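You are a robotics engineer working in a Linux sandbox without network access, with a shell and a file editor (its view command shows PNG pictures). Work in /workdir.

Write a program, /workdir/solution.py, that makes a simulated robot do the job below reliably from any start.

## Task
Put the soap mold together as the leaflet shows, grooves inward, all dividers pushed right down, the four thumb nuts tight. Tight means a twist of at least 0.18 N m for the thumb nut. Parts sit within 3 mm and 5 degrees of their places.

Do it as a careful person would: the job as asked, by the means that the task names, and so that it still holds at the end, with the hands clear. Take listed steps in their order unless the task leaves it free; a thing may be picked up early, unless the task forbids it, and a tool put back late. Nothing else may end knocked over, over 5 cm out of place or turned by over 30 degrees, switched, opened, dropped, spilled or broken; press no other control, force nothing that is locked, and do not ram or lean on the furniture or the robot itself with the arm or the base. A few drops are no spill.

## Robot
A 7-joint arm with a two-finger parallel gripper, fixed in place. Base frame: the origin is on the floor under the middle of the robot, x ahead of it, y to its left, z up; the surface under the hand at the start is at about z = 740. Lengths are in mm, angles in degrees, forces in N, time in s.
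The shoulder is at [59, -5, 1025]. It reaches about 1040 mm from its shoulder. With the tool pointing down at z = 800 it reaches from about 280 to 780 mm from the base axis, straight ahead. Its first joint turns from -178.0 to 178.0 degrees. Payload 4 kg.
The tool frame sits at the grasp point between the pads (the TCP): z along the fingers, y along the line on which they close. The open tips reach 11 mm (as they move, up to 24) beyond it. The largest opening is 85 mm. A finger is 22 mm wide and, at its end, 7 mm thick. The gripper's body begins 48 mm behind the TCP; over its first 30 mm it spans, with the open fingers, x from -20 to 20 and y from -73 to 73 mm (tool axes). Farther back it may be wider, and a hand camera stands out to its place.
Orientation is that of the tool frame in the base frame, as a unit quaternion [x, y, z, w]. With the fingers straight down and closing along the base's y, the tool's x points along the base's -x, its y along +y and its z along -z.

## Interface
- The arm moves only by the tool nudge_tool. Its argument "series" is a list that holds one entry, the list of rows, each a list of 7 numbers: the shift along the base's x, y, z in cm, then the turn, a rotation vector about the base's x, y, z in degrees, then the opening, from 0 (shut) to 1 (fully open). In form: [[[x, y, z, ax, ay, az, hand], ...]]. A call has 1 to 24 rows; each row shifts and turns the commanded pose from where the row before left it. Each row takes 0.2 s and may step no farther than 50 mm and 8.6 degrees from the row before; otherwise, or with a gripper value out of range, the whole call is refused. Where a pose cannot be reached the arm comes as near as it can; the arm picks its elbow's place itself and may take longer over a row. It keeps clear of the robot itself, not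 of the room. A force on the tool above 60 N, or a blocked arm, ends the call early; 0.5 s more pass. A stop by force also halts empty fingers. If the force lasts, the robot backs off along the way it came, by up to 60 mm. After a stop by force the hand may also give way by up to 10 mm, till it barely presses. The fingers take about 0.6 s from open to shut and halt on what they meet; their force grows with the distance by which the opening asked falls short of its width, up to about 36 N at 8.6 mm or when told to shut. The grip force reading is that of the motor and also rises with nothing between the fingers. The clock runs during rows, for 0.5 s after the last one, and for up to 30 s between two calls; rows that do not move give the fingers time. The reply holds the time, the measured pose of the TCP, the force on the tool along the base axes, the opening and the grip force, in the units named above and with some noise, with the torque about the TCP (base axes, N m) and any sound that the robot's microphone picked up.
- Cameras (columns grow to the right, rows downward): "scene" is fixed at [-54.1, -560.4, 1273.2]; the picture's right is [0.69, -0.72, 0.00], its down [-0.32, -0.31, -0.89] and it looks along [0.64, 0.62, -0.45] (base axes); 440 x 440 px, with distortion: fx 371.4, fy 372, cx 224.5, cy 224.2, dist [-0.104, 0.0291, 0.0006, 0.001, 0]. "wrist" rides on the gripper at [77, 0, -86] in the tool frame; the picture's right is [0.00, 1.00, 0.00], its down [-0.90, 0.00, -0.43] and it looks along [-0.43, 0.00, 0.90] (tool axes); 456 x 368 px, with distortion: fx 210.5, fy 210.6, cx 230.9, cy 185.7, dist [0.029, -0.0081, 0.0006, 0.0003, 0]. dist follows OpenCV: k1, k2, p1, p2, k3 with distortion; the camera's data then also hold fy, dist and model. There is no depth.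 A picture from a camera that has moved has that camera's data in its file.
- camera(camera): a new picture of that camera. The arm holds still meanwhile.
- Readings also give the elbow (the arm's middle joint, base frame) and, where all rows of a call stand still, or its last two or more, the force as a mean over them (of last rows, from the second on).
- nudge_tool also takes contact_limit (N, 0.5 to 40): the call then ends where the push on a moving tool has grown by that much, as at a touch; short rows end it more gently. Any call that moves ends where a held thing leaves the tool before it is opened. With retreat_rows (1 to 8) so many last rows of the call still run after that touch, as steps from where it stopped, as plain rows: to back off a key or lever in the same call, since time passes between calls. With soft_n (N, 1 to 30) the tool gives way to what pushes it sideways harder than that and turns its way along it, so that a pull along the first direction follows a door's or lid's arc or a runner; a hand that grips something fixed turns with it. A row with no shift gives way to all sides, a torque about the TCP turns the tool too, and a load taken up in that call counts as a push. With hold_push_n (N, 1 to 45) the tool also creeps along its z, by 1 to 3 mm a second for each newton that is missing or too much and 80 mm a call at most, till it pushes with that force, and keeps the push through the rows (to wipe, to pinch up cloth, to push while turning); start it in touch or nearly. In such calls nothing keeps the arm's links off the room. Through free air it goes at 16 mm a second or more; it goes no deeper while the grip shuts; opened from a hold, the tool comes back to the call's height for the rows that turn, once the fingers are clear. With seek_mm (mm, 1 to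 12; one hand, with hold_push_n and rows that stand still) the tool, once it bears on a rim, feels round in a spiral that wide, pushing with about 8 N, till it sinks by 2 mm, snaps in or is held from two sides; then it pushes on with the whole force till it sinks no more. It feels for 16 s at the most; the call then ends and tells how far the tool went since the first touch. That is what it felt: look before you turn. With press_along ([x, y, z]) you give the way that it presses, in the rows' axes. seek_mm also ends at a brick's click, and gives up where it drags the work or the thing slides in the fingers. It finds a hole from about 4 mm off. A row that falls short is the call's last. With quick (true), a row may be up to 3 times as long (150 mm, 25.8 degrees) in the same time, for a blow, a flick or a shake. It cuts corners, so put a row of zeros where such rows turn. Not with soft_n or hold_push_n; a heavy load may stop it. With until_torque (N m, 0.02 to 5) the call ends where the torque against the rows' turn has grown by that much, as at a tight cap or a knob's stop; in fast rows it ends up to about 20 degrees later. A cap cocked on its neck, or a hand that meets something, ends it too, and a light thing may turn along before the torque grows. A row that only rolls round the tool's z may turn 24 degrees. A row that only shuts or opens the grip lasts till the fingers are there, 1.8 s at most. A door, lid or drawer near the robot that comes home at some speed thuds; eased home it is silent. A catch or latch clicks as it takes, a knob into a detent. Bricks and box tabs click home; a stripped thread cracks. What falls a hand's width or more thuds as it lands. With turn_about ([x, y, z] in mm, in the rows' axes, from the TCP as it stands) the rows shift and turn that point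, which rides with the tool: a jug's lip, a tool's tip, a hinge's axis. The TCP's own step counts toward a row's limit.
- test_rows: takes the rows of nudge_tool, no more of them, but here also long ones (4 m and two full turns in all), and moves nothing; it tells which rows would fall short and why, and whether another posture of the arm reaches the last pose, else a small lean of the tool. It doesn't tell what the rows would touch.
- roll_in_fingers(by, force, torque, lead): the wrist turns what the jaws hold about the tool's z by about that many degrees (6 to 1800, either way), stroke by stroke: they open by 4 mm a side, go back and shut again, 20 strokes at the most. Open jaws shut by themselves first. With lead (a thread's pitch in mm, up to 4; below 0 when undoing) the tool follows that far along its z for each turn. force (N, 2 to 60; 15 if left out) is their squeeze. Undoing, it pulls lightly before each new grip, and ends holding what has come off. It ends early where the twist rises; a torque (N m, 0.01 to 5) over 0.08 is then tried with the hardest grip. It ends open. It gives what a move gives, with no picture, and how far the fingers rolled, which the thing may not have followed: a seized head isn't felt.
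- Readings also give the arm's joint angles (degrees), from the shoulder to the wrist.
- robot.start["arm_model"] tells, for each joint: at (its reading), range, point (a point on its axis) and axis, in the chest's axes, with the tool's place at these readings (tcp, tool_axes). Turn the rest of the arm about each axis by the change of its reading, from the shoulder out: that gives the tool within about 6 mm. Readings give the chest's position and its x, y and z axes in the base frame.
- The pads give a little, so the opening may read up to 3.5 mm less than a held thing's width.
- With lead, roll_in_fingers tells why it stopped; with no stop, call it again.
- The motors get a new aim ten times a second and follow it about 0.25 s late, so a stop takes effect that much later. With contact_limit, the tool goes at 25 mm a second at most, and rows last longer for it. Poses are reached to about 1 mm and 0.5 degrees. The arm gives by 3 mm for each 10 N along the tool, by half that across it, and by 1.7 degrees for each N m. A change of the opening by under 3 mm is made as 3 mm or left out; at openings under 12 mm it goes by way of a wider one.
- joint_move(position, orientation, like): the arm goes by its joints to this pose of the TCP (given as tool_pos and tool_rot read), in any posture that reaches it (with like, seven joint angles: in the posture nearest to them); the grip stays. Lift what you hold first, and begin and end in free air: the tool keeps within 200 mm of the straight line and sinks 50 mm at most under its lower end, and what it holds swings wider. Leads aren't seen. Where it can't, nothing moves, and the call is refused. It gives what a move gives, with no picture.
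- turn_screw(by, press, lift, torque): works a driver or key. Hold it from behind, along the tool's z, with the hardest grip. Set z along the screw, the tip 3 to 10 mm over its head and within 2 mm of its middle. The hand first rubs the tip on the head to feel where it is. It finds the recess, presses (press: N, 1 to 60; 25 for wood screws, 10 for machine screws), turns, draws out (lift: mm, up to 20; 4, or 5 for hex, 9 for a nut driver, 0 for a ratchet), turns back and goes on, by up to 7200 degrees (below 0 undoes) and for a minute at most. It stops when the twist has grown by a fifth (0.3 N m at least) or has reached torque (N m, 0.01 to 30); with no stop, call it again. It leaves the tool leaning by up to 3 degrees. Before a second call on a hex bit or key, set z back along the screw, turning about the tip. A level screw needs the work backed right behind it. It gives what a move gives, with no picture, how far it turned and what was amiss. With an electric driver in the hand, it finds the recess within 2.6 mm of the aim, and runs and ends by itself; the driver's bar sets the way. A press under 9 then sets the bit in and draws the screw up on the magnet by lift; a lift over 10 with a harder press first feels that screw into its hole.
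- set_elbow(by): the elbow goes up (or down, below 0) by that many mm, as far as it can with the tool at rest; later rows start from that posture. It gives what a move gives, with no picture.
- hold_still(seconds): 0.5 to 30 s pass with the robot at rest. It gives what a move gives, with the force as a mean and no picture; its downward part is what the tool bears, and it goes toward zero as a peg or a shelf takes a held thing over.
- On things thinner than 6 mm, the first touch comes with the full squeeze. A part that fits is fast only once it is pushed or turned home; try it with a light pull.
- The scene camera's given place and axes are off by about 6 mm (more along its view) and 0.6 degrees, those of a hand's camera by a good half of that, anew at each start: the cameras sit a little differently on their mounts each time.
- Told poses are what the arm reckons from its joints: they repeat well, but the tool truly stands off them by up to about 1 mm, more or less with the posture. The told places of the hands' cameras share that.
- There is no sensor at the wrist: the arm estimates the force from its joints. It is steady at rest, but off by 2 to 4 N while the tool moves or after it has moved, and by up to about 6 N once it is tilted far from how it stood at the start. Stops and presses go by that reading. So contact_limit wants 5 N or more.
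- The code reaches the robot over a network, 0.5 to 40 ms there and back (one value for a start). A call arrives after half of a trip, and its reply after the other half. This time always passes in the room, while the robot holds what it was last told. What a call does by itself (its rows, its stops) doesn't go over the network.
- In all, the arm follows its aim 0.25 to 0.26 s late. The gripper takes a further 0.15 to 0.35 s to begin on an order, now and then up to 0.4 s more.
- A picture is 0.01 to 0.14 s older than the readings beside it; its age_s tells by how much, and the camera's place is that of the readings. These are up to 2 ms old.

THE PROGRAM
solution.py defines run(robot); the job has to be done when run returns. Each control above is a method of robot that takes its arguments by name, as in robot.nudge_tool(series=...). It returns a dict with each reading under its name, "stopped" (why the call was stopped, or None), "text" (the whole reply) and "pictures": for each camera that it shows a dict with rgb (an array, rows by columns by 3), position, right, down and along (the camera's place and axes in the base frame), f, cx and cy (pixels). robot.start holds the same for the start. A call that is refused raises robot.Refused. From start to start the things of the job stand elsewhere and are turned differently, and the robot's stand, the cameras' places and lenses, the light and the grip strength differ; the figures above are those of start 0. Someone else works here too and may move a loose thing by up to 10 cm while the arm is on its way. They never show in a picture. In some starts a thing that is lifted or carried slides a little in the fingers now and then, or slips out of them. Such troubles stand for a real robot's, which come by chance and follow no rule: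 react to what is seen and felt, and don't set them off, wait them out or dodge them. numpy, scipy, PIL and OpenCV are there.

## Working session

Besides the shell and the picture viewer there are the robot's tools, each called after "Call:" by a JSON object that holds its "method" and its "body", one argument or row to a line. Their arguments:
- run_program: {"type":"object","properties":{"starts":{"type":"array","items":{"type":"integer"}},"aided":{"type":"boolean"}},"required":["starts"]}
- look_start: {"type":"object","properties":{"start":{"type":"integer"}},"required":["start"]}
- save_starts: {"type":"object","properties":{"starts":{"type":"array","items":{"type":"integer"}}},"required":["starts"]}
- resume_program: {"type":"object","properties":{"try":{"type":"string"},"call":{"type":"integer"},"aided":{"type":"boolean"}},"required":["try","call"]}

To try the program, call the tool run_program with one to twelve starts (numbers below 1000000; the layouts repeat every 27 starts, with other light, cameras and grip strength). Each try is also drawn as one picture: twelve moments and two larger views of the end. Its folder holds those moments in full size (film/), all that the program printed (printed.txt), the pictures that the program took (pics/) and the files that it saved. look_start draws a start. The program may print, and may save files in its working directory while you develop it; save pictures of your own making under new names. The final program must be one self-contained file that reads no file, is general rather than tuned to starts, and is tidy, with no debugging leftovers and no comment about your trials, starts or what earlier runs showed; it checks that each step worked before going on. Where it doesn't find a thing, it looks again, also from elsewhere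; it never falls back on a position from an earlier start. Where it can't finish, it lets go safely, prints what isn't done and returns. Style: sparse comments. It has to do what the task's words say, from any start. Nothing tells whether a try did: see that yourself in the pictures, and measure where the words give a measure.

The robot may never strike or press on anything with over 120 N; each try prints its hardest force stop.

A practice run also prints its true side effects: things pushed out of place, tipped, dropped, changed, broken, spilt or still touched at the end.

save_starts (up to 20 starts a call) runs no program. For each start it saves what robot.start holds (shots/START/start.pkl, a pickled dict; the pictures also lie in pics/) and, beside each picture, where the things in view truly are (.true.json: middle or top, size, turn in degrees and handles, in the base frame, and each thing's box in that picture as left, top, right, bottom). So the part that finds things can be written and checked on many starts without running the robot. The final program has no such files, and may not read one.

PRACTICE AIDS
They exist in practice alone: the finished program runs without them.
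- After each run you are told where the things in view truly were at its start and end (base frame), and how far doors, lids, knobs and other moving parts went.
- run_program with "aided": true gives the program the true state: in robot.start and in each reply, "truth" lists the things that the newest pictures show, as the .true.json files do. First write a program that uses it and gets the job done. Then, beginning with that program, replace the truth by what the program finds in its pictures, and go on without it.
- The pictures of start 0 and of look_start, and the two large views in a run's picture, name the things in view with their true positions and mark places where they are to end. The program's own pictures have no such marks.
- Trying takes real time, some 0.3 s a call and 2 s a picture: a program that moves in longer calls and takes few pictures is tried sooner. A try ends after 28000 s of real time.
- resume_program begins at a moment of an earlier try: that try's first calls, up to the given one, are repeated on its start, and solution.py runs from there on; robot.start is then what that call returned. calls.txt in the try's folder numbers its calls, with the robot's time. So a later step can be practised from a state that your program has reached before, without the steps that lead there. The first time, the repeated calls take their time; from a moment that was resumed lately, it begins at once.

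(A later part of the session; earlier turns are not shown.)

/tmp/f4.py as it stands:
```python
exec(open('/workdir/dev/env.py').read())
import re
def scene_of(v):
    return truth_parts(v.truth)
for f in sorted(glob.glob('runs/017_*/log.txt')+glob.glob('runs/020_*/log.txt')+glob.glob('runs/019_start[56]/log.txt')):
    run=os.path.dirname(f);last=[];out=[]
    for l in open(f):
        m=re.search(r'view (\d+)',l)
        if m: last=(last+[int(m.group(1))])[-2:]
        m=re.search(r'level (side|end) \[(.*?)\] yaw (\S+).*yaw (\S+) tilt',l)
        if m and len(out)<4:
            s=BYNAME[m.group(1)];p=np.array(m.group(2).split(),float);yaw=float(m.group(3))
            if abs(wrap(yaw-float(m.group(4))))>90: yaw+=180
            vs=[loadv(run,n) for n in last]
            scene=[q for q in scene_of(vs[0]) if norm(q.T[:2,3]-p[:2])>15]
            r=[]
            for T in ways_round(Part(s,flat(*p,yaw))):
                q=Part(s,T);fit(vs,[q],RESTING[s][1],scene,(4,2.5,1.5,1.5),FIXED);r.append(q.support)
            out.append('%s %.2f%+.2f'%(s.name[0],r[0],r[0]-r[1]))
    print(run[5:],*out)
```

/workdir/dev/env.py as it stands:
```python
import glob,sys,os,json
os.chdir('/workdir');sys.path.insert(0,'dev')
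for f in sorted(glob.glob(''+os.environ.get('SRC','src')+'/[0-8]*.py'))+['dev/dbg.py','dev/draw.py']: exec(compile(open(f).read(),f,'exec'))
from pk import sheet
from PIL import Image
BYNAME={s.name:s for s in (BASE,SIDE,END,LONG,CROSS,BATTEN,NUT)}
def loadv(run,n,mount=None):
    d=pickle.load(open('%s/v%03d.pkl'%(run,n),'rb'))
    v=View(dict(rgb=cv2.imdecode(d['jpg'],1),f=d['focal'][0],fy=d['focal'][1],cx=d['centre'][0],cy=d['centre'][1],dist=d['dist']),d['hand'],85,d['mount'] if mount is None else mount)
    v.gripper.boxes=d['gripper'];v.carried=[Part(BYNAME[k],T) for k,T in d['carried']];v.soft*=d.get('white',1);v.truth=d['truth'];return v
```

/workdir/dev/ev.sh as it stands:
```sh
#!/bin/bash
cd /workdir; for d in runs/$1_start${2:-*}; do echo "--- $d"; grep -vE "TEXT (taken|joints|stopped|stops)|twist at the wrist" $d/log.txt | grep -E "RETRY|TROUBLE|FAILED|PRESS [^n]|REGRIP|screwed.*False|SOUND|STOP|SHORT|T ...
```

```bash
cd /workdir; for s in 545 551 556 562 566 552 560 561 540; do N=40 W=130 dev/ev.sh 038 $s | grep -vE "READY nut|DRAG"; done; N=40 W=130 dev/ev.sh 038 555 | grep -v "READY nut"
```

```text
--- runs/038_start545
 78 STOP stopped in row 4: the held thing left the tool; the commanded pose is now the measured one
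 78 RETRY a part slipped out of the fingers 
 90 DROPPED [566.01 295.31 793.19] side [565.9 296.2 749.8] yaw 179.76 rp [ 0.1 -0.1] sup 0.87/767 | true d [ 1. -0.7 1.3] yaw 180
 412 PRESS long divider [-0.06 0.14]
 427 STOP stopped in row 4: the held thing left the tool; the commanded pose is now the measured one
 427 RETRY a part slipped out of the fingers 
 443 DROPPED [ 565.9 -142.92 793.1 ] long divider [ 564.3 -142. 749.3] yaw -0.03 rp [-0. 0.4] sup 0.91/708 | true d [-0.5 -0. 0.8]
 570 REGRIP 3.9
 654 READY batten [588.2 568.8 744.4] yaw 169.91 rp [8.6 1.4] sup 0.86/295 | true d [ 1.3 -0.4 -0.7] yaw 80 tilt 8 (array([ 36.76,
 752 STOP stopped in row 4: the held thing left the tool; the commanded pose is now the measured one
 752 RETRY a part slipped out of the fingers 
 768 DROPPED [ 497.22 -333.44 792.67] batten [ 496.5 -333.8 748.7] yaw 6.19 rp [-1.3 0.2] sup 0.88/588 | true d [ 0.5 -0.7 -0.3] y
 784 STOP stopped in row 5: the held thing left the tool; the commanded pose is now the measured one
 784 RETRY a part slipped out of the fingers 
 800 DROPPED [ 499.21 -323.53 892.11] batten [ 494.7 -321. 748.7] yaw 2.44 rp [3.5 0.3] sup 0.92/579 | true d [-0.2 -0.4 -0.3] yaw
--- runs/038_start551
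 666 RETRY the fingers did not get hold of the batten 
1984 RETRY a nut does not come tight 
--- runs/038_start556
 457 PRESS long divider [0.69 0.49]
 531 FAILED 'centre': [543.0, 92.0, 879.0], 'yaw': 90.0, 'tilt': 0, 'foot_top_z': [856.0, 902.0]} mine [543.08 92.44 878.71]
 552 REGRIP 3.9
 751 STOP stopped in row 4: the held thing left the tool; the commanded pose is now the measured one
 751 RETRY a part slipped out of the fingers 
 768 DROPPED [703.4 527.96 796.29] batten [702.1 525. 749.4] yaw 22.33 rp [-0.1 -0.2] sup 0.96/586 | true d [0.1 0. 0.4] yaw 112 t
 833 READY batten [ 721.7 -381.6 747.7] yaw 75.97 rp [ 1.1 -3.3] sup 0.87/301 | true d [ 0.7 -0.9 0.7] yaw -14 tilt 4 (array([ 3.1
1448 RETRY the fingers did not get hold of the nut 
--- runs/038_start562
 554 READY batten [625. 572.7 745.5] yaw 163.13 rp [5.7 1.9] sup 0.97/255 | true d [0. 0.2 0.4] yaw 73 tilt 6 (array([ 10.71, 4.38
 661 REGRIP 33.8
 753 STOP stopped in row 4: the held thing left the tool; the commanded pose is now the measured one
 753 RETRY a part slipped out of the fingers 
 768 DROPPED [425.21 216.6 794.47] nut [425.1 217.7 749.3] yaw -0.00 rp [-0. 0.] sup 0.99/180 | true d [0.1 0.7 0.8] yaw 73 tilt 0
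--- runs/038_start566
 632 READY batten [627.5 572.3 745.5] yaw 169.99 rp [8.7 1.6] sup 0.93/291 | true d [0.5 0. 0.4] yaw 80 tilt 9 (array([ 66.39, 3.2
 637 RETRY the batten is not where it was 
 660 READY batten [635.5 625.3 740.2] yaw 163.35 rp [ 0.3 -0. ] sup 0.93/208 | true d [ 0.5 -0.7 0.2] yaw 73 tilt 0 (array([ 16.35
--- runs/038_start552
 548 READY batten [436.7 639.7 746.7] yaw 177.96 rp [19.6 0.7] sup 0.94/300 | true d [-0.3 0.4 0.5] yaw -92 tilt 16 (array([ 11.28
 645 RETRY the fingers did not get hold of the batten 
--- runs/038_start560
 489 PRESS long divider [0.77 0.67]
 742 READY batten [ 592.1 -117.1 761.3] yaw 90.06 rp [78.8 0.1] sup 0.50/303 | true d [-10.9 205.9 10.2] yaw 148 tilt 4 None False
 773 PUSH batten [ 592.1 -117.1 761.3] yaw 90.06 rp [78.8 0.1] sup 0.50/303 | true d [-10.9 205.9 10.2] yaw 148 tilt 4 [30. 0.03 0
 859 RETRY the batten is not where it was 
--- runs/038_start561
--- runs/038_start540
--- runs/038_start555
 134 DRAG [ -0. -14. -0.]
 266 REGRIP 9.9
 484 STOP stopped in row 10: the held thing left the tool; the commanded pose is now the measured one
 484 RETRY a part slipped out of the fingers 
 498 DROPPED [644.89 3.67 878.84] cross divider [ 643. -124.9 749.4] yaw 3.99 rp [-105.5 0.2] sup 0.66/314 | true d [ 0.5 4.7 -22.
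 532 READY cross divider [ 642.3 -122.5 750. ] yaw 4.05 rp [-42.2 0.2] sup 0.84/243 | true d [0.3 0.6 0.7] yaw 4 tilt 42 None Fals
 532 DRAG [-25. -0. -0.]
 591 READY cross divider [ 642.1 -128.4 749.9] yaw -0.96 rp [-90.7 -0.3] sup 0.91/325 | true d [ 0.5 0.1 -1.4] yaw -1 tilt 90 None
 591 DRAG [-25. -0. -0.]
 658 READY cross divider [ 642.3 -128.4 749.3] yaw -0.81 rp [-89.9 -0.7] sup 0.91/323 | true d [ 0.6 0.1 -1.6] yaw -1 tilt 90 None
 658 DRAG [-25. -0. -0.]
 728 READY cross divider [ 642.2 -128.3 749.3] yaw -0.73 rp [-90.4 -0.8] sup 0.85/325 | true d [ 0.5 0.2 -1.8] yaw -1 tilt 90 (arr
 777 READY cross divider [569. 169.1 814.1] yaw 24.78 rp [-90. -0.2] sup 0.84/242 | true d [0.6 0.5 0.1] yaw 25 tilt 90 (array([ -
 870 DRAG [ -0. -24. -0.]
1007 STOP stopped in row 10: the held thing left the tool; the commanded pose is now the measured one
1007 TEXT heard: thud
1007 RETRY a part slipped out of the fingers 
1020 DROPPED [624.34 -44.02 879.54] cross divider [ 613.3 -102.6 770.3] yaw 165.37 rp [114.5 -0. ] sup 0.79/458 | true d [ 0.4 -0.
1053 READY cross divider [ 613.3 -102.1 770.2] yaw 165.50 rp [115.2 -0. ] sup 0.77/194 | true d [ 0.4 -0.3 0.6] yaw -15 tilt 116 N
1053 DRAG [-25. -0. -0.]
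1128 READY cross divider [ 613.5 -101.3 770.8] yaw 165.39 rp [116.7 -0. ] sup 0.89/194 | true d [0.5 0.2 0.6] yaw -15 tilt 116 (ar
1142 STOP stopped in row 4: the held thing left the tool; the commanded pose is now the measured one
1142 RETRY a part slipped out of the fingers 
1159 DROPPED [ 613.51 -102.43 815.15] cross divider [605.4 -99.6 751.8] yaw 154.19 rp [92.7 -0.2] sup 0.87/481 | true d [ 0.1 -0.4
1159 DRAG [ -0. -12. -0.]
1218 READY cross divider [605.4 -99.4 750.4] yaw 154.13 rp [91.2 0.3] sup 0.85/303 | true d [ 0.2 -0.2 -1.1] yaw -26 tilt 90 (arra
1267 READY cross divider [542.5 189.9 814.3] yaw -156.21 rp [89.9 0. ] sup 0.85/270 | true d [0.4 0.5 0.3] yaw 24 tilt 90 (array([
1389 READY batten [591.2 523.5 745.7] yaw 162.58 rp [5.5 2. ] sup 0.94/253 | true d [ 0.2 -0. 0.7] yaw 72 tilt 7 (array([ 3.12, 2.
2007 PRESS batten [0.28 0.48]
2270 PRESS batten [0.2 0.2]
```

```bash
cd /workdir && pgrep -af f4.py | wc -l; wc -l /tmp/rA.txt /tmp/rB.txt; for M in A B; do echo == $M; grep -v " OK " /tmp/r$M.txt | cut -c1-110; done
```

```text
0
 1 /tmp/rA.txt
 1 /tmp/rB.txt
 2 total
== A
bash: line 386: setsid: command not found
== B
bash: line 386: setsid: command not found
```

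```bash
cd /workdir && for M in A B; do (SRC=/tmp/srcAB M=$M OMP_NUM_THREADS=1 nohup nice -n 15 python3 dev/f4.py 0 1 > /tmp/r$M.txt 2>&1 &) ; done; sleep 8; pgrep -af f4.py | wc -l
show(){ awk -v a=$2 -v b=$3 '$1>=a && $1<=b' runs/038_start$1/log.txt | grep -vE "track|base base|high|feel |sink|press" | sed -E "s/ +/ /g; s/\| true d/|/" | cut -c1-${4:-150}; echo; }
show 551 650 700 | head -22; show 552 628 665 | head -20; show 566 626 662| head -24
```

```text
2
 652 view 82 call 419
 654 view 83 call 421
 654 near batten [633.5 519.1 749.8] yaw -1.06 rp [1. 0.1] sup 0.89/201 | [0.5 2. 0.8] yaw -91 tilt 0 1.0
 654 slid batten [633.5 519.1 749.8] yaw -1.06 rp [1. 0.1] sup 0.89/201 | [0.5 2. 0.8] yaw -91 tilt 0
 654 rested batten [633.4 518.8 749.1] yaw -1.12 rp [-0.1 -0.1] sup 0.91/298 | [0.4 1.8 0.1] yaw -91 tilt 0
 654 level batten [633.4 518.8 749.3] yaw -1.11 rp [-0.3 -0.1] sup 0.93/298 | [0.4 1.8 0.3] yaw -91 tilt 0 0.3
 654 plan [ -7.12 0. 25.32 0. -20. 0. ] 50.0
 658 view 84 call 423
 658 above batten [634.3 518.1 748. ] yaw -1.14 rp [-0.2 -0.1] sup 0.89/118 | [ 1.3 1.1 -1. ] yaw -91 tilt 0
 658 found batten [633.9 518.2 748.9] yaw -1.13 rp [-0.3 -0.2] sup 0.88/414 | [ 0.8 1.3 -0.1] yaw -91 tilt 0
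 663 gripped [627.1 520.3 786.5] err [ 0.45 1.8 12.27] [ 0.69 -0.44 0.05] F [-1.6, 0.1, 14.7] [-0.38, 0.21, -0.22] w 0.0 18.9 
 666 RETRY the fingers did not get hold of the batten 
 666 === seat 9 batten call 428 [48.9, 67.4, 1.5, 36.6, 15.6, 63.4, -55.0]
 672 view 85 call 432
 674 view 86 call 434
 680 view 87 call 436
 681 view 88 call 438
 681 near batten [635.3 518.5 752.1] yaw -1.76 rp [ 4.6 -0.3] sup 0.14/280 | [-52.8 5.1 3.1] yaw -90 tilt 0 1.0
 681 cand batten [689.3 515.3 749.3] yaw 0.50 rp [ 7.1 -0.3] sup 0.88/229 | [1.2 1.7 0.2] yaw -90 tilt 0
 681 cand batten [767.6 513.9 742.3] yaw 0.23 rp [-1.8 1.8] sup 0.38/167 | [79.8 1. -6.7] yaw -90 tilt 0
 681 cand batten [723.8 513.8 744.1] yaw 0.22 rp [-1. 2.5] sup 0.37/267 | [36. 0.9 -4.9] yaw -90 tilt 0
 681 cand batten [745.3 515.6 747.7] yaw 0.45 rp [6.9 1.2] sup 0.51/203 | [57.4 2. -1.4] yaw -90 tilt 0
 628 view 77 call 414
 628 === seat 10 batten call 414 [-2.4, 20.2, -26.9, 127.4, 56.5, 17.0, -65.2]
 633 view 78 call 416
 635 view 79 call 418
 635 near batten [ 579.2 -232.3 750. ] yaw -1.00 rp [0.8 0.2] sup 0.93/289 | [0.2 0.6 1. ] yaw 89 tilt 0 1.0
 635 rested batten [ 579.1 -232.5 749.1] yaw -1.00 rp [ 0.2 -0.1] sup 0.93/289 | [0.1 0.5 0.1] yaw 89 tilt 0
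 635 level batten [ 579.1 -232.5 749.3] yaw -1.01 rp [ 0.4 -0.1] sup 0.93/289 | [0.1 0.5 0.3] yaw 89 tilt 0 0.3
 635 plan [ 0. 0. 22.84 0. 0. 0. ] 50.0
 639 view 80 call 420
 639 above batten [ 579.4 -232.4 750.2] yaw -1.17 rp [ 0.4 -0.1] sup 0.89/136 | [0.4 0.5 1.2] yaw 89 tilt 0
 639 found batten [ 579.4 -232.5 750. ] yaw -1.10 rp [ 0.5 -0. ] sup 0.92/425 | [0.4 0.5 1. ] yaw 89 tilt 0
 643 gripped [ 579.8 -232.3 779.1] err [0.38 0.36 6.26] [ 0.21 -0.21 0.3 ] F [-2.7, 2.5, 1.6] [-0.3, -0.17, 0.17] w 50.5 0.1 stopped in row 5: the for
 645 RETRY the fingers did not get hold of the batten 
 645 === seat 10 batten call 424 [-44.8, 55.0, -41.1, 76.2, 37.3, 62.4, -2.6]
 650 view 81 call 428
 652 view 82 call 430
 658 view 83 call 432
 661 view 84 call 434
 661 near batten [ 581.3 -232.7 739.6] yaw 0.25 rp [ 1.1 -0.6] sup 0.52/291 | [ 4.3 -30.8 -9.4] yaw 89 tilt 0 1.0
 661 cand batten [ 577.2 -202. 749.9] yaw 178.55 rp [-0.5 -0.4] sup 0.94/249 | [ 0.3 -0.1 0.9] yaw 89 tilt 0
 629 view 79 call 404
 632 view 80 call 406
 632 near batten [627.5 572.1 745.9] yaw 170.01 rp [9.2 1.5] sup 0.89/291 | [ 0.6 -0. 0.8] yaw 80 tilt 9 1.0
 632 slid batten [627.5 572.1 745.9] yaw 170.01 rp [9.2 1.5] sup 0.89/291 | [ 0.6 -0. 0.8] yaw 80 tilt 9
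 632 rested batten [627.5 572.3 745.3] yaw 170.01 rp [8.7 1.6] sup 0.94/291 | [0.5 0. 0.2] yaw 80 tilt 9
 632 level batten [627.5 572.3 745.5] yaw 169.99 rp [8.7 1.6] sup 0.93/291 | [0.5 0. 0.4] yaw 80 tilt 9 0.3
 632 READY batten [627.5 572.3 745.5] yaw 169.99 rp [8.7 1.6] sup 0.93/291 | [0.5 0. 0.4] yaw 80 tilt 9 (array([ 66.39, 3.2 , 25.23, -3.15, -149.6 , 1
 637 view 81 call 408
 637 above batten [627.7 572.2 745.4] yaw 169.80 rp [8.7 1.6] sup 0.22/104 | [ -7.3 -53. 5.3] yaw 73 tilt 0
 637 RETRY the batten is not where it was 
 637 === seat 9 batten call 408 [62.3, 70.9, 5.0, 34.8, 27.6, 65.9, -80.2]
 643 view 82 call 412
 645 view 83 call 414
 652 view 84 call 416
 654 view 85 call 418
 654 near batten [627.4 572. 746.7] yaw 170.43 rp [7.7 1. ] sup 0.19/291 | [ -7.5 -53.3 6.7] yaw 73 tilt 0 1.0
 654 cand batten [635.6 625.7 740.8] yaw 163.52 rp [-2.5 -0.3] sup 0.89/275 | [ 0.6 -0.5 0.8] yaw 73 tilt 0
 654 cand batten [666.5 614.6 745.6] yaw 162.77 rp [-3.9 1.3] sup 0.50/243 | [ 31.3 -11.6 5.6] yaw 73 tilt 0
 654 cand batten [598.4 635.4 745. ] yaw 163.32 rp [-4. -0.1] sup 0.49/271 | [-36.7 9. 5. ] yaw 73 tilt 0
 654 cand batten [691.4 607.4 745.3] yaw 163.29 rp [-4.1 0.1] sup 0.49/233 | [ 56.3 -19. 5.2] yaw 73 tilt 0
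 654 cand batten [681.1 446.3 752. ] yaw 89.68 rp [-2.4 -0.3] sup 0.22/286 | [ 45.9 -179.7 12. ] yaw 73 tilt 0
 654 slid batten [635.6 625.7 740.8] yaw 163.52 rp [-2.5 -0.3] sup 0.89/275 | [ 0.6 -0.5 0.8] yaw 73 tilt 0
 657 view 86 call 420
 660 view 87 call 422
```

```bash
cd /workdir && show(){ awk -v a=$2 -v b=$3 '$1>=a && $1<=b' runs/038_start$1/log.txt | grep -vE "track|base base|high|feel |sink|press" | sed -E "s/ +/ /g; s/\| true d/|/" | cut -c1-${4:-150}; echo; }
grep -E "batten" runs/038_start560/log.txt | head -8 | sed -E "s/ +/ /g; s/\| true d/|/" | cut -c1-130; show 560 640 900 120 | grep -vE "view|nut" | head -50; show 551 1780 2080 210 | grep -vE "view|LAG"| head -40
```

```text
 51 cand batten [725.5 621. 748.8] yaw 56.64 rp [-2.6 1.1] sup 0.67/434 | [1.4 2.3 1.7] yaw 147 tilt 4
 51 cand batten [713.6 603.2 747.6] yaw 56.63 rp [-2.8 2.3] sup 0.52/382 | [-10.5 -15.5 0.6] yaw 147 tilt 4
 51 cand batten [741.5 645.6 746.7] yaw 56.75 rp [-2.5 1.4] sup 0.48/428 | [17.4 26.9 -0.3] yaw 147 tilt 4
 51 cand batten [751.9 663.8 747.7] yaw 57.25 rp [ 1.2 -0. ] sup 0.50/388 | [28. 44.7 0.7] yaw 147 tilt 4
 51 cand batten [661.9 -42.6 745.2] yaw -0.21 rp [-11. -0.1] sup 0.37/855 | [ 53.9 280.4 -1.9] yaw 148 tilt 4
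 51 loose batten [725.5 621. 748.8] yaw 56.64 rp [-2.6 1.1] sup 0.67/434 | [1.4 2.3 1.7] yaw 147 tilt 4
 686 === seat 9 batten call 447 [14.8, 26.1, -14.5, 114.0, 38.2, 20.4, -48.7]
 708 cand batten [ 730.4 -127.7 746. ] yaw 89.44 rp [0.6 1.2] sup 0.37/625 | [122.5 195.4 -1. ] yaw 148 tilt 4
 645 near cross divider [ 665.5 -205.8 749.5] yaw 0.04 rp [-0.2 -0.2] sup 0.88/277 | [0.5 0.3 1. ] yaw 0 tilt 0 1.0
 645 slid cross divider [ 665.5 -205.8 749.5] yaw 0.04 rp [-0.2 -0.2] sup 0.88/277 | [0.5 0.3 1. ] yaw 0 tilt 0
 645 level cross divider [ 665.4 -205.7 748.8] yaw 0.02 rp [-0. -0.] sup 0.90/275 | [0.4 0.3 0.3] yaw 0 tilt 0 0.3
 645 plan [ 0. 0. 36.16 0. 0. 0. ] 20.0
 648 above cross divider [ 664.3 -205.9 748.6] yaw 0.16 rp [-0. -0.1] sup 0.98/80 | [-0.8 0.1 0.1] yaw 0 tilt 0
 648 found cross divider [ 665.5 -205.9 748.8] yaw 0.12 rp [-0. -0.] sup 0.92/355 | [0.5 0.1 0.3] yaw 0 tilt 0
 653 gripped [ 664.5 -206.3 785.3] err [-0.99 -0.38 0.32] [-0.31 0.35 -0.24] F [0.0, -0.3, 0.8] [0.0, 0.23, 0.12] w 3.9 
 657 true {'name': 'cross divider', 'centre': [617.0, 104.0, 879.0], 'size': [162.0, 4.0, 45.0], 'yaw': 0.0, 'tilt': 0, 
 657 stayed mold [612.8 146.7 749. ] yaw -89.46 rp [ 0. -0.] sup 0.85/752 | [-1.2 0.7 0. ] yaw -90 tilt 0 moved [-0.04 -
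 662 settle [ 0.14 -0.04 0.29 0.23 0. 0.25] slid 0.0 F [-1.2 0.3 8.3]
 673 step 33.0 rock 0 lag [-0.26 0.06] F [ 1.9 -0.1 1.2]
 686 === seat 9 batten call 447 [14.8, 26.1, -14.5, 114.0, 38.2, 20.4, -48.7]
 708 cand batten [ 730.4 -127.7 746. ] yaw 89.44 rp [0.6 1.2] sup 0.37/625 | [122.5 195.4 -1. ] yaw 148 tilt 4
 708 cand batten [ 728.1 -150.5 745.4] yaw 89.22 rp [-7.6 1.1] sup 0.26/693 | [119.4 172.6 -1.6] yaw 148 tilt 4
 708 cand batten [ 632.8 -286. 747.1] yaw 56.90 rp [-7. 0.2] sup 0.40/382 | [24.3 37.3 0. ] yaw 148 tilt 4
 708 cand batten [ 731.9 -103.2 744.3] yaw 87.00 rp [3.4 3.4] sup 0.33/579 | [124.2 220.1 -2.8] yaw 148 tilt 4
 708 cand batten [ 591.4 -133.6 742.1] yaw 90.28 rp [ 0.7 -0.8] sup 0.37/439 | [-16.5 189.3 -4.9] yaw 148 tilt 4
 708 fallen batten [ 593.1 -134.8 765.1] yaw 90.46 rp [69.7 -1. ] sup 0.50/480 | [-10.3 188.2 14.9] yaw 148 tilt 4 0.50
 708 loose batten [725.5 621. 748.8] yaw 56.64 rp [-2.6 1.1] sup 0.67/434 | [1.4 2.3 1.7] yaw 147 tilt 4
 708 loose batten [ 593.1 -134.8 765.1] yaw 90.46 rp [69.7 -1. ] sup 0.50/480 | [-10.3 188.2 14.9] yaw 148 tilt 4
 742 near batten [ 593.8 -130.6 761.5] yaw 90.15 rp [72.8 -0. ] sup 0.41/237 | [ -9.4 192.4 11. ] yaw 148 tilt 4 1.0
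 742 cand batten [ 592. -128.6 743.8] yaw 89.76 rp [-3.6 1. ] sup 0.40/300 | [-16.4 194.4 -3.2] yaw 148 tilt 4
 742 cand batten [ 591.6 -106.5 744.7] yaw 90.11 rp [-3.9 0.2] sup 0.38/299 | [-16.7 216.5 -2.3] yaw 148 tilt 4
 742 cand batten [ 650.6 -272. 745.8] yaw 81.89 rp [-1.8 0.4] sup 0.07/267 | [42.5 51.1 -1.2] yaw 148 tilt 4
 742 cand batten [ 724.3 -186.2 745.2] yaw 177.37 rp [ 0.9 -0.2] sup 0.06/185 | [116.3 136.9 -1.8] yaw 148 tilt 4
 742 cand batten [719.4 -70.3 746.9] yaw 3.06 rp [2.1 0.5] sup 0.10/157 | [111.5 252.5 -0.1] yaw 148 tilt 4
 742 fallen batten [ 592.2 -116.9 761.2] yaw 90.01 rp [78.7 0.3] sup 0.55/308 | [-10.9 206.1 10.2] yaw 148 tilt 4 0.50
 742 slid batten [ 592.2 -116.9 761.2] yaw 90.01 rp [78.7 0.3] sup 0.55/308 | [-10.9 206.1 10.2] yaw 148 tilt 4
 742 rested batten [ 604.8 -114.7 749. ] yaw 90.19 rp [0. 0.] sup 0.39/300 | [ -3.2 208.3 2. ] yaw 148 tilt 4
 742 level batten [ 592.1 -117.1 761.3] yaw 90.06 rp [78.8 0.1] sup 0.50/303 | [-10.9 205.9 10.2] yaw 148 tilt 4 5
 742 READY batten [ 592.1 -117.1 761.3] yaw 90.06 rp [78.8 0.1] sup 0.50/303 | [-10.9 205.9 10.2] yaw 148 tilt 4 None Fa
 773 PUSH batten [ 592.1 -117.1 761.3] yaw 90.06 rp [78.8 0.1] sup 0.50/303 | [-10.9 205.9 10.2] yaw 148 tilt 4 [30. 0.0
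 778 pushed 30 [ 601.7 -117.1 798. ] err [28.86 0.06 -6.17] [-0. 0.23 -0.06] F [1.2, 0.9, 1.3] [-0.33, 0.15, -0.09] w 0.
 792 near batten [ 615.1 -118.8 762.9] yaw 89.97 rp [80.7 1.3] sup 0.23/294 | [ 12.1 204.2 11.7] yaw 148 tilt 4 1.0
 792 cand batten [ 730.2 -128.1 743.5] yaw 89.15 rp [10.7 1.8] sup 0.36/307 | [123.1 195.1 -3.6] yaw 148 tilt 4
 792 cand batten [ 729.1 -105.4 746.2] yaw 88.48 rp [ 3.6 -2. ] sup 0.33/304 | [121.4 217.4 -0.8] yaw 148 tilt 4
 792 cand batten [ 590.7 -129. 742.7] yaw 89.86 rp [6. 1.] sup 0.38/230 | [-16.8 194. -4.4] yaw 148 tilt 4
 792 cand batten [ 728.5 -172.1 746.2] yaw 90.36 rp [ 0.4 -0.3] sup 0.27/302 | [120.5 150.9 -0.8] yaw 148 tilt 4
 792 cand batten [ 590.6 -104.3 743.3] yaw 90.42 rp [ 3.3 -1. ] sup 0.35/212 | [-17.1 218.6 -3.7] yaw 148 tilt 4
 792 fallen batten [ 592.5 -114.2 759.9] yaw 89.79 rp [84.5 1. ] sup 0.49/296 | [-10.5 208.7 8.4] yaw 148 tilt 4 0.44
 824 near batten [ 615.4 -119.3 762.2] yaw 90.20 rp [78.4 -1. ] sup 0.27/291 | [ 12.3 203.7 11.2] yaw 148 tilt 4 1.0
 824 cand batten [ 729.1 -128.2 744.3] yaw 90.60 rp [ 3.4 -0.7] sup 0.36/309 | [121.4 194.7 -2.7] yaw 148 tilt 4
 824 cand batten [ 591.1 -128.9 742.9] yaw 89.65 rp [3.2 1.8] sup 0.37/230 | [-16.6 194.2 -4.1] yaw 148 tilt 4
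 824 cand batten [ 729.4 -103.9 745. ] yaw 89.19 rp [ 4. -2.6] sup 0.27/299 | [121.8 218.9 -2. ] yaw 148 tilt 4
 824 cand batten [ 728. -170.8 746.4] yaw 89.75 rp [1.7 0.7] sup 0.24/305 | [120.2 152.3 -0.6] yaw 148 tilt 4
 824 cand batten [ 604. -103.1 744.3] yaw 90.01 rp [6.9 0.7] sup 0.44/334 | [ -3.4 219.9 -2.7] yaw 148 tilt 4
 824 fallen batten [ 589.5 -115. 777.5] yaw 89.74 rp [69.4 1.3] sup 0.46/313 | [-13.8 208. 27.3] yaw 148 tilt 4 0.43
 824 slid batten [ 604. -103.1 744.3] yaw 90.01 rp [6.9 0.7] sup 0.44/334 | [ -3.4 219.9 -2.7] yaw 148 tilt 4
 856 near batten [ 604.2 -104.3 740.5] yaw 90.29 rp [ 8.3 -0.7] sup 0.31/273 | [ -3.1 218.7 -6.5] yaw 148 tilt 4 1.0
 856 cand batten [ 589.9 -128.6 746.4] yaw 89.68 rp [9.2 1.4] sup 0.46/223 | [-17.4 194.5 -0.6] yaw 148 tilt 4
1781 PRESS nut [1.35]
1799 cinch 7 [27.9, 27.9, 27.6, 27.2, 26.8, 26.0, 26.4, 27.2, 27.6, 27.9, 27.9, 27.9, 27.6, 26.8] yaw {'name': 'thumb nut', 'centre': [536.0, 230.0, 829.0], 'size': [28.0, 28.0, 15.0], 'yaw': -178.0, 'tilt': 0,
1800 screwed 1.352754401147422 True
1806 === seat 12 nut call 791 [5.1, 22.0, 0.3, 117.7, 3.1, 15.3, -4.8]
1815 PRESS nut [1.56]
1830 cinch 7 [26.8, 26.0, 26.4, 26.8, 27.6, 27.9, 27.9, 27.9, 27.6, 26.8, 26.0] yaw {'name': 'thumb nut', 'centre': [725.0, -24.0, 829.0], 'size': [28.0, 28.0, 15.0], 'yaw': -142.0, 'tilt': 0, 'foot_top_z': [82
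1832 screwed 1.5608411838272787 True
1838 PRESS nut [1.46]
1853 cinch 7 [26.8, 26.0, 26.0, 26.8, 27.2, 27.6, 27.9, 27.9, 27.6, 27.2, 26.4] yaw {'name': 'thumb nut', 'centre': [725.0, -24.0, 829.0], 'size': [28.0, 28.0, 15.0], 'yaw': -143.0, 'tilt': 0, 'foot_top_z': [82
1854 screwed 1.460841183827256 True
1860 === seat 13 nut call 839 [24.3, 24.1, 5.8, 114.0, 7.5, 17.7, -17.6]
1869 PRESS nut [1.89]
1883 cinch 7 [26.4, 27.2, 27.6, 27.9, 27.9, 27.6, 27.6, 26.8, 26.0] yaw {'name': 'thumb nut', 'centre': [719.0, 234.0, 829.0], 'size': [28.0, 28.0, 15.0], 'yaw': -110.0, 'tilt': 0, 'foot_top_z': [822.0, 837.0]}
1885 screwed 1.8853631355840434 True
1893 PRESS nut [1.69]
1907 cinch 7 [26.0, 26.8, 27.6, 27.6, 27.9, 27.9, 27.6, 27.2, 26.4] yaw {'name': 'thumb nut', 'centre': [719.0, 234.0, 829.0], 'size': [28.0, 28.0, 15.0], 'yaw': -111.0, 'tilt': 0, 'foot_top_z': [822.0, 837.0]}
1908 screwed 1.685363135583998 True
1915 PRESS nut [1.79]
1931 STOP the twist at the wrist rose to the torque asked for
1931 roll 720 16.0 the twist at the wrist rose to the torque asked for [720. 234.3 852.2] -17.94309948962581 [19.3, 67.1, -0.4, 27.9, 0.1, 85.1, -17.9]
1944 cinch 7 [26.0, 26.8, 27.2, 27.6, 27.9, 27.9, 27.6, 27.2, 26.4] yaw {'name': 'thumb nut', 'centre': [719.0, 234.0, 829.0], 'size': [28.0, 28.0, 15.0], 'yaw': -112.0, 'tilt': 0, 'foot_top_z': [822.0, 837.0]}
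1945 screwed 1.7409186911395762 True
1952 PRESS nut [1.59]
1967 STOP the twist at the wrist rose to the torque asked for
1967 roll 720 18.0 the twist at the wrist rose to the torque asked for [720.3 234.6 852.4] -20.232095689988824 [19.6, 66.7, 0.0, 28.6, 0.2, 84.5, -20.1]
1980 cinch 7 [26.0, 26.4, 27.2, 27.6, 27.9, 27.9, 27.6, 27.2, 26.8] yaw {'name': 'thumb nut', 'centre': [719.0, 234.0, 829.0], 'size': [28.0, 28.0, 15.0], 'yaw': -114.0, 'tilt': 0, 'foot_top_z': [822.0, 837.0]}
1982 screwed 1.5353631355839752 True
1984 RETRY a nut does not come tight 
1984 === seat 13 nut call 925 [18.6, 67.1, -6.5, 21.1, 5.8, 92.0, 28.8]
2000 PRESS nut [1.57]
2015 cinch 7 [26.0, 26.4, 26.8, 27.6, 27.9, 27.9, 27.9, 27.6, 27.2, 26.4] yaw {'name': 'thumb nut', 'centre': [719.0, 234.0, 829.0], 'size': [28.0, 28.0, 15.0], 'yaw': -115.0, 'tilt': 0, 'foot_top_z': [822.0, 8
2016 screwed 1.5707461206289963 True
2023 PRESS nut [1.47]
2038 cinch 7 [26.0, 26.0, 26.8, 27.6, 27.6, 27.9, 27.9, 27.6, 27.2, 26.4] yaw {'name': 'thumb nut', 'centre': [719.0, 234.0, 829.0], 'size': [28.0, 28.0, 15.0], 'yaw': -116.0, 'tilt': 0, 'foot_top_z': [822.0, 8
2039 screwed 1.4707461206289736 True
2045 === seat 14 nut call 977 [7.1, 21.8, 2.9, 118.0, -0.7, 15.3, -1.7]
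2053 PRESS nut [1.29]
2071 cinch 7 [27.9, 27.9, 27.6, 27.2, 26.4, 26.0, 26.4, 27.2, 27.6, 27.9, 27.9, 27.6, 27.2, 26.8] yaw {'name': 'thumb nut', 'centre': [540.0, -28.0, 829.0], 'size': [28.0, 28.0, 15.0], 'yaw': 109.0, 'tilt': 0, 
2072 screwed 1.2911603256536637 True
```

```bash
cd /workdir && cp -r src src_038 && ls && wc -l src/*.py && ps aux | grep f4.py | head; wc -l /tmp/rA.txt /tmp/rB.txt; grep -v " OK " /tmp/rA.txt | head -30
```

```text
__pycache__
dev
pics
runs
shots
solution.py
src
src_013
src_014
src_017
src_019
src_020
src_021
src_023
src_024
src_031
src_033
src_037
src_038
src_AB
start0
v
    69 src/00_head.py
   148 src/10_shapes.py
   194 src/20_vision.py
   348 src/30_search.py
   155 src/40_arm.py
   142 src/45_grasp.py
  1120 src/50_job.py
  2176 total
agent    16826  0.0  0.0   4320  2692 ?        S    03:05   0:00 grep f4.py
  1 /tmp/rA.txt
  2 /tmp/rB.txt
  3 total
```

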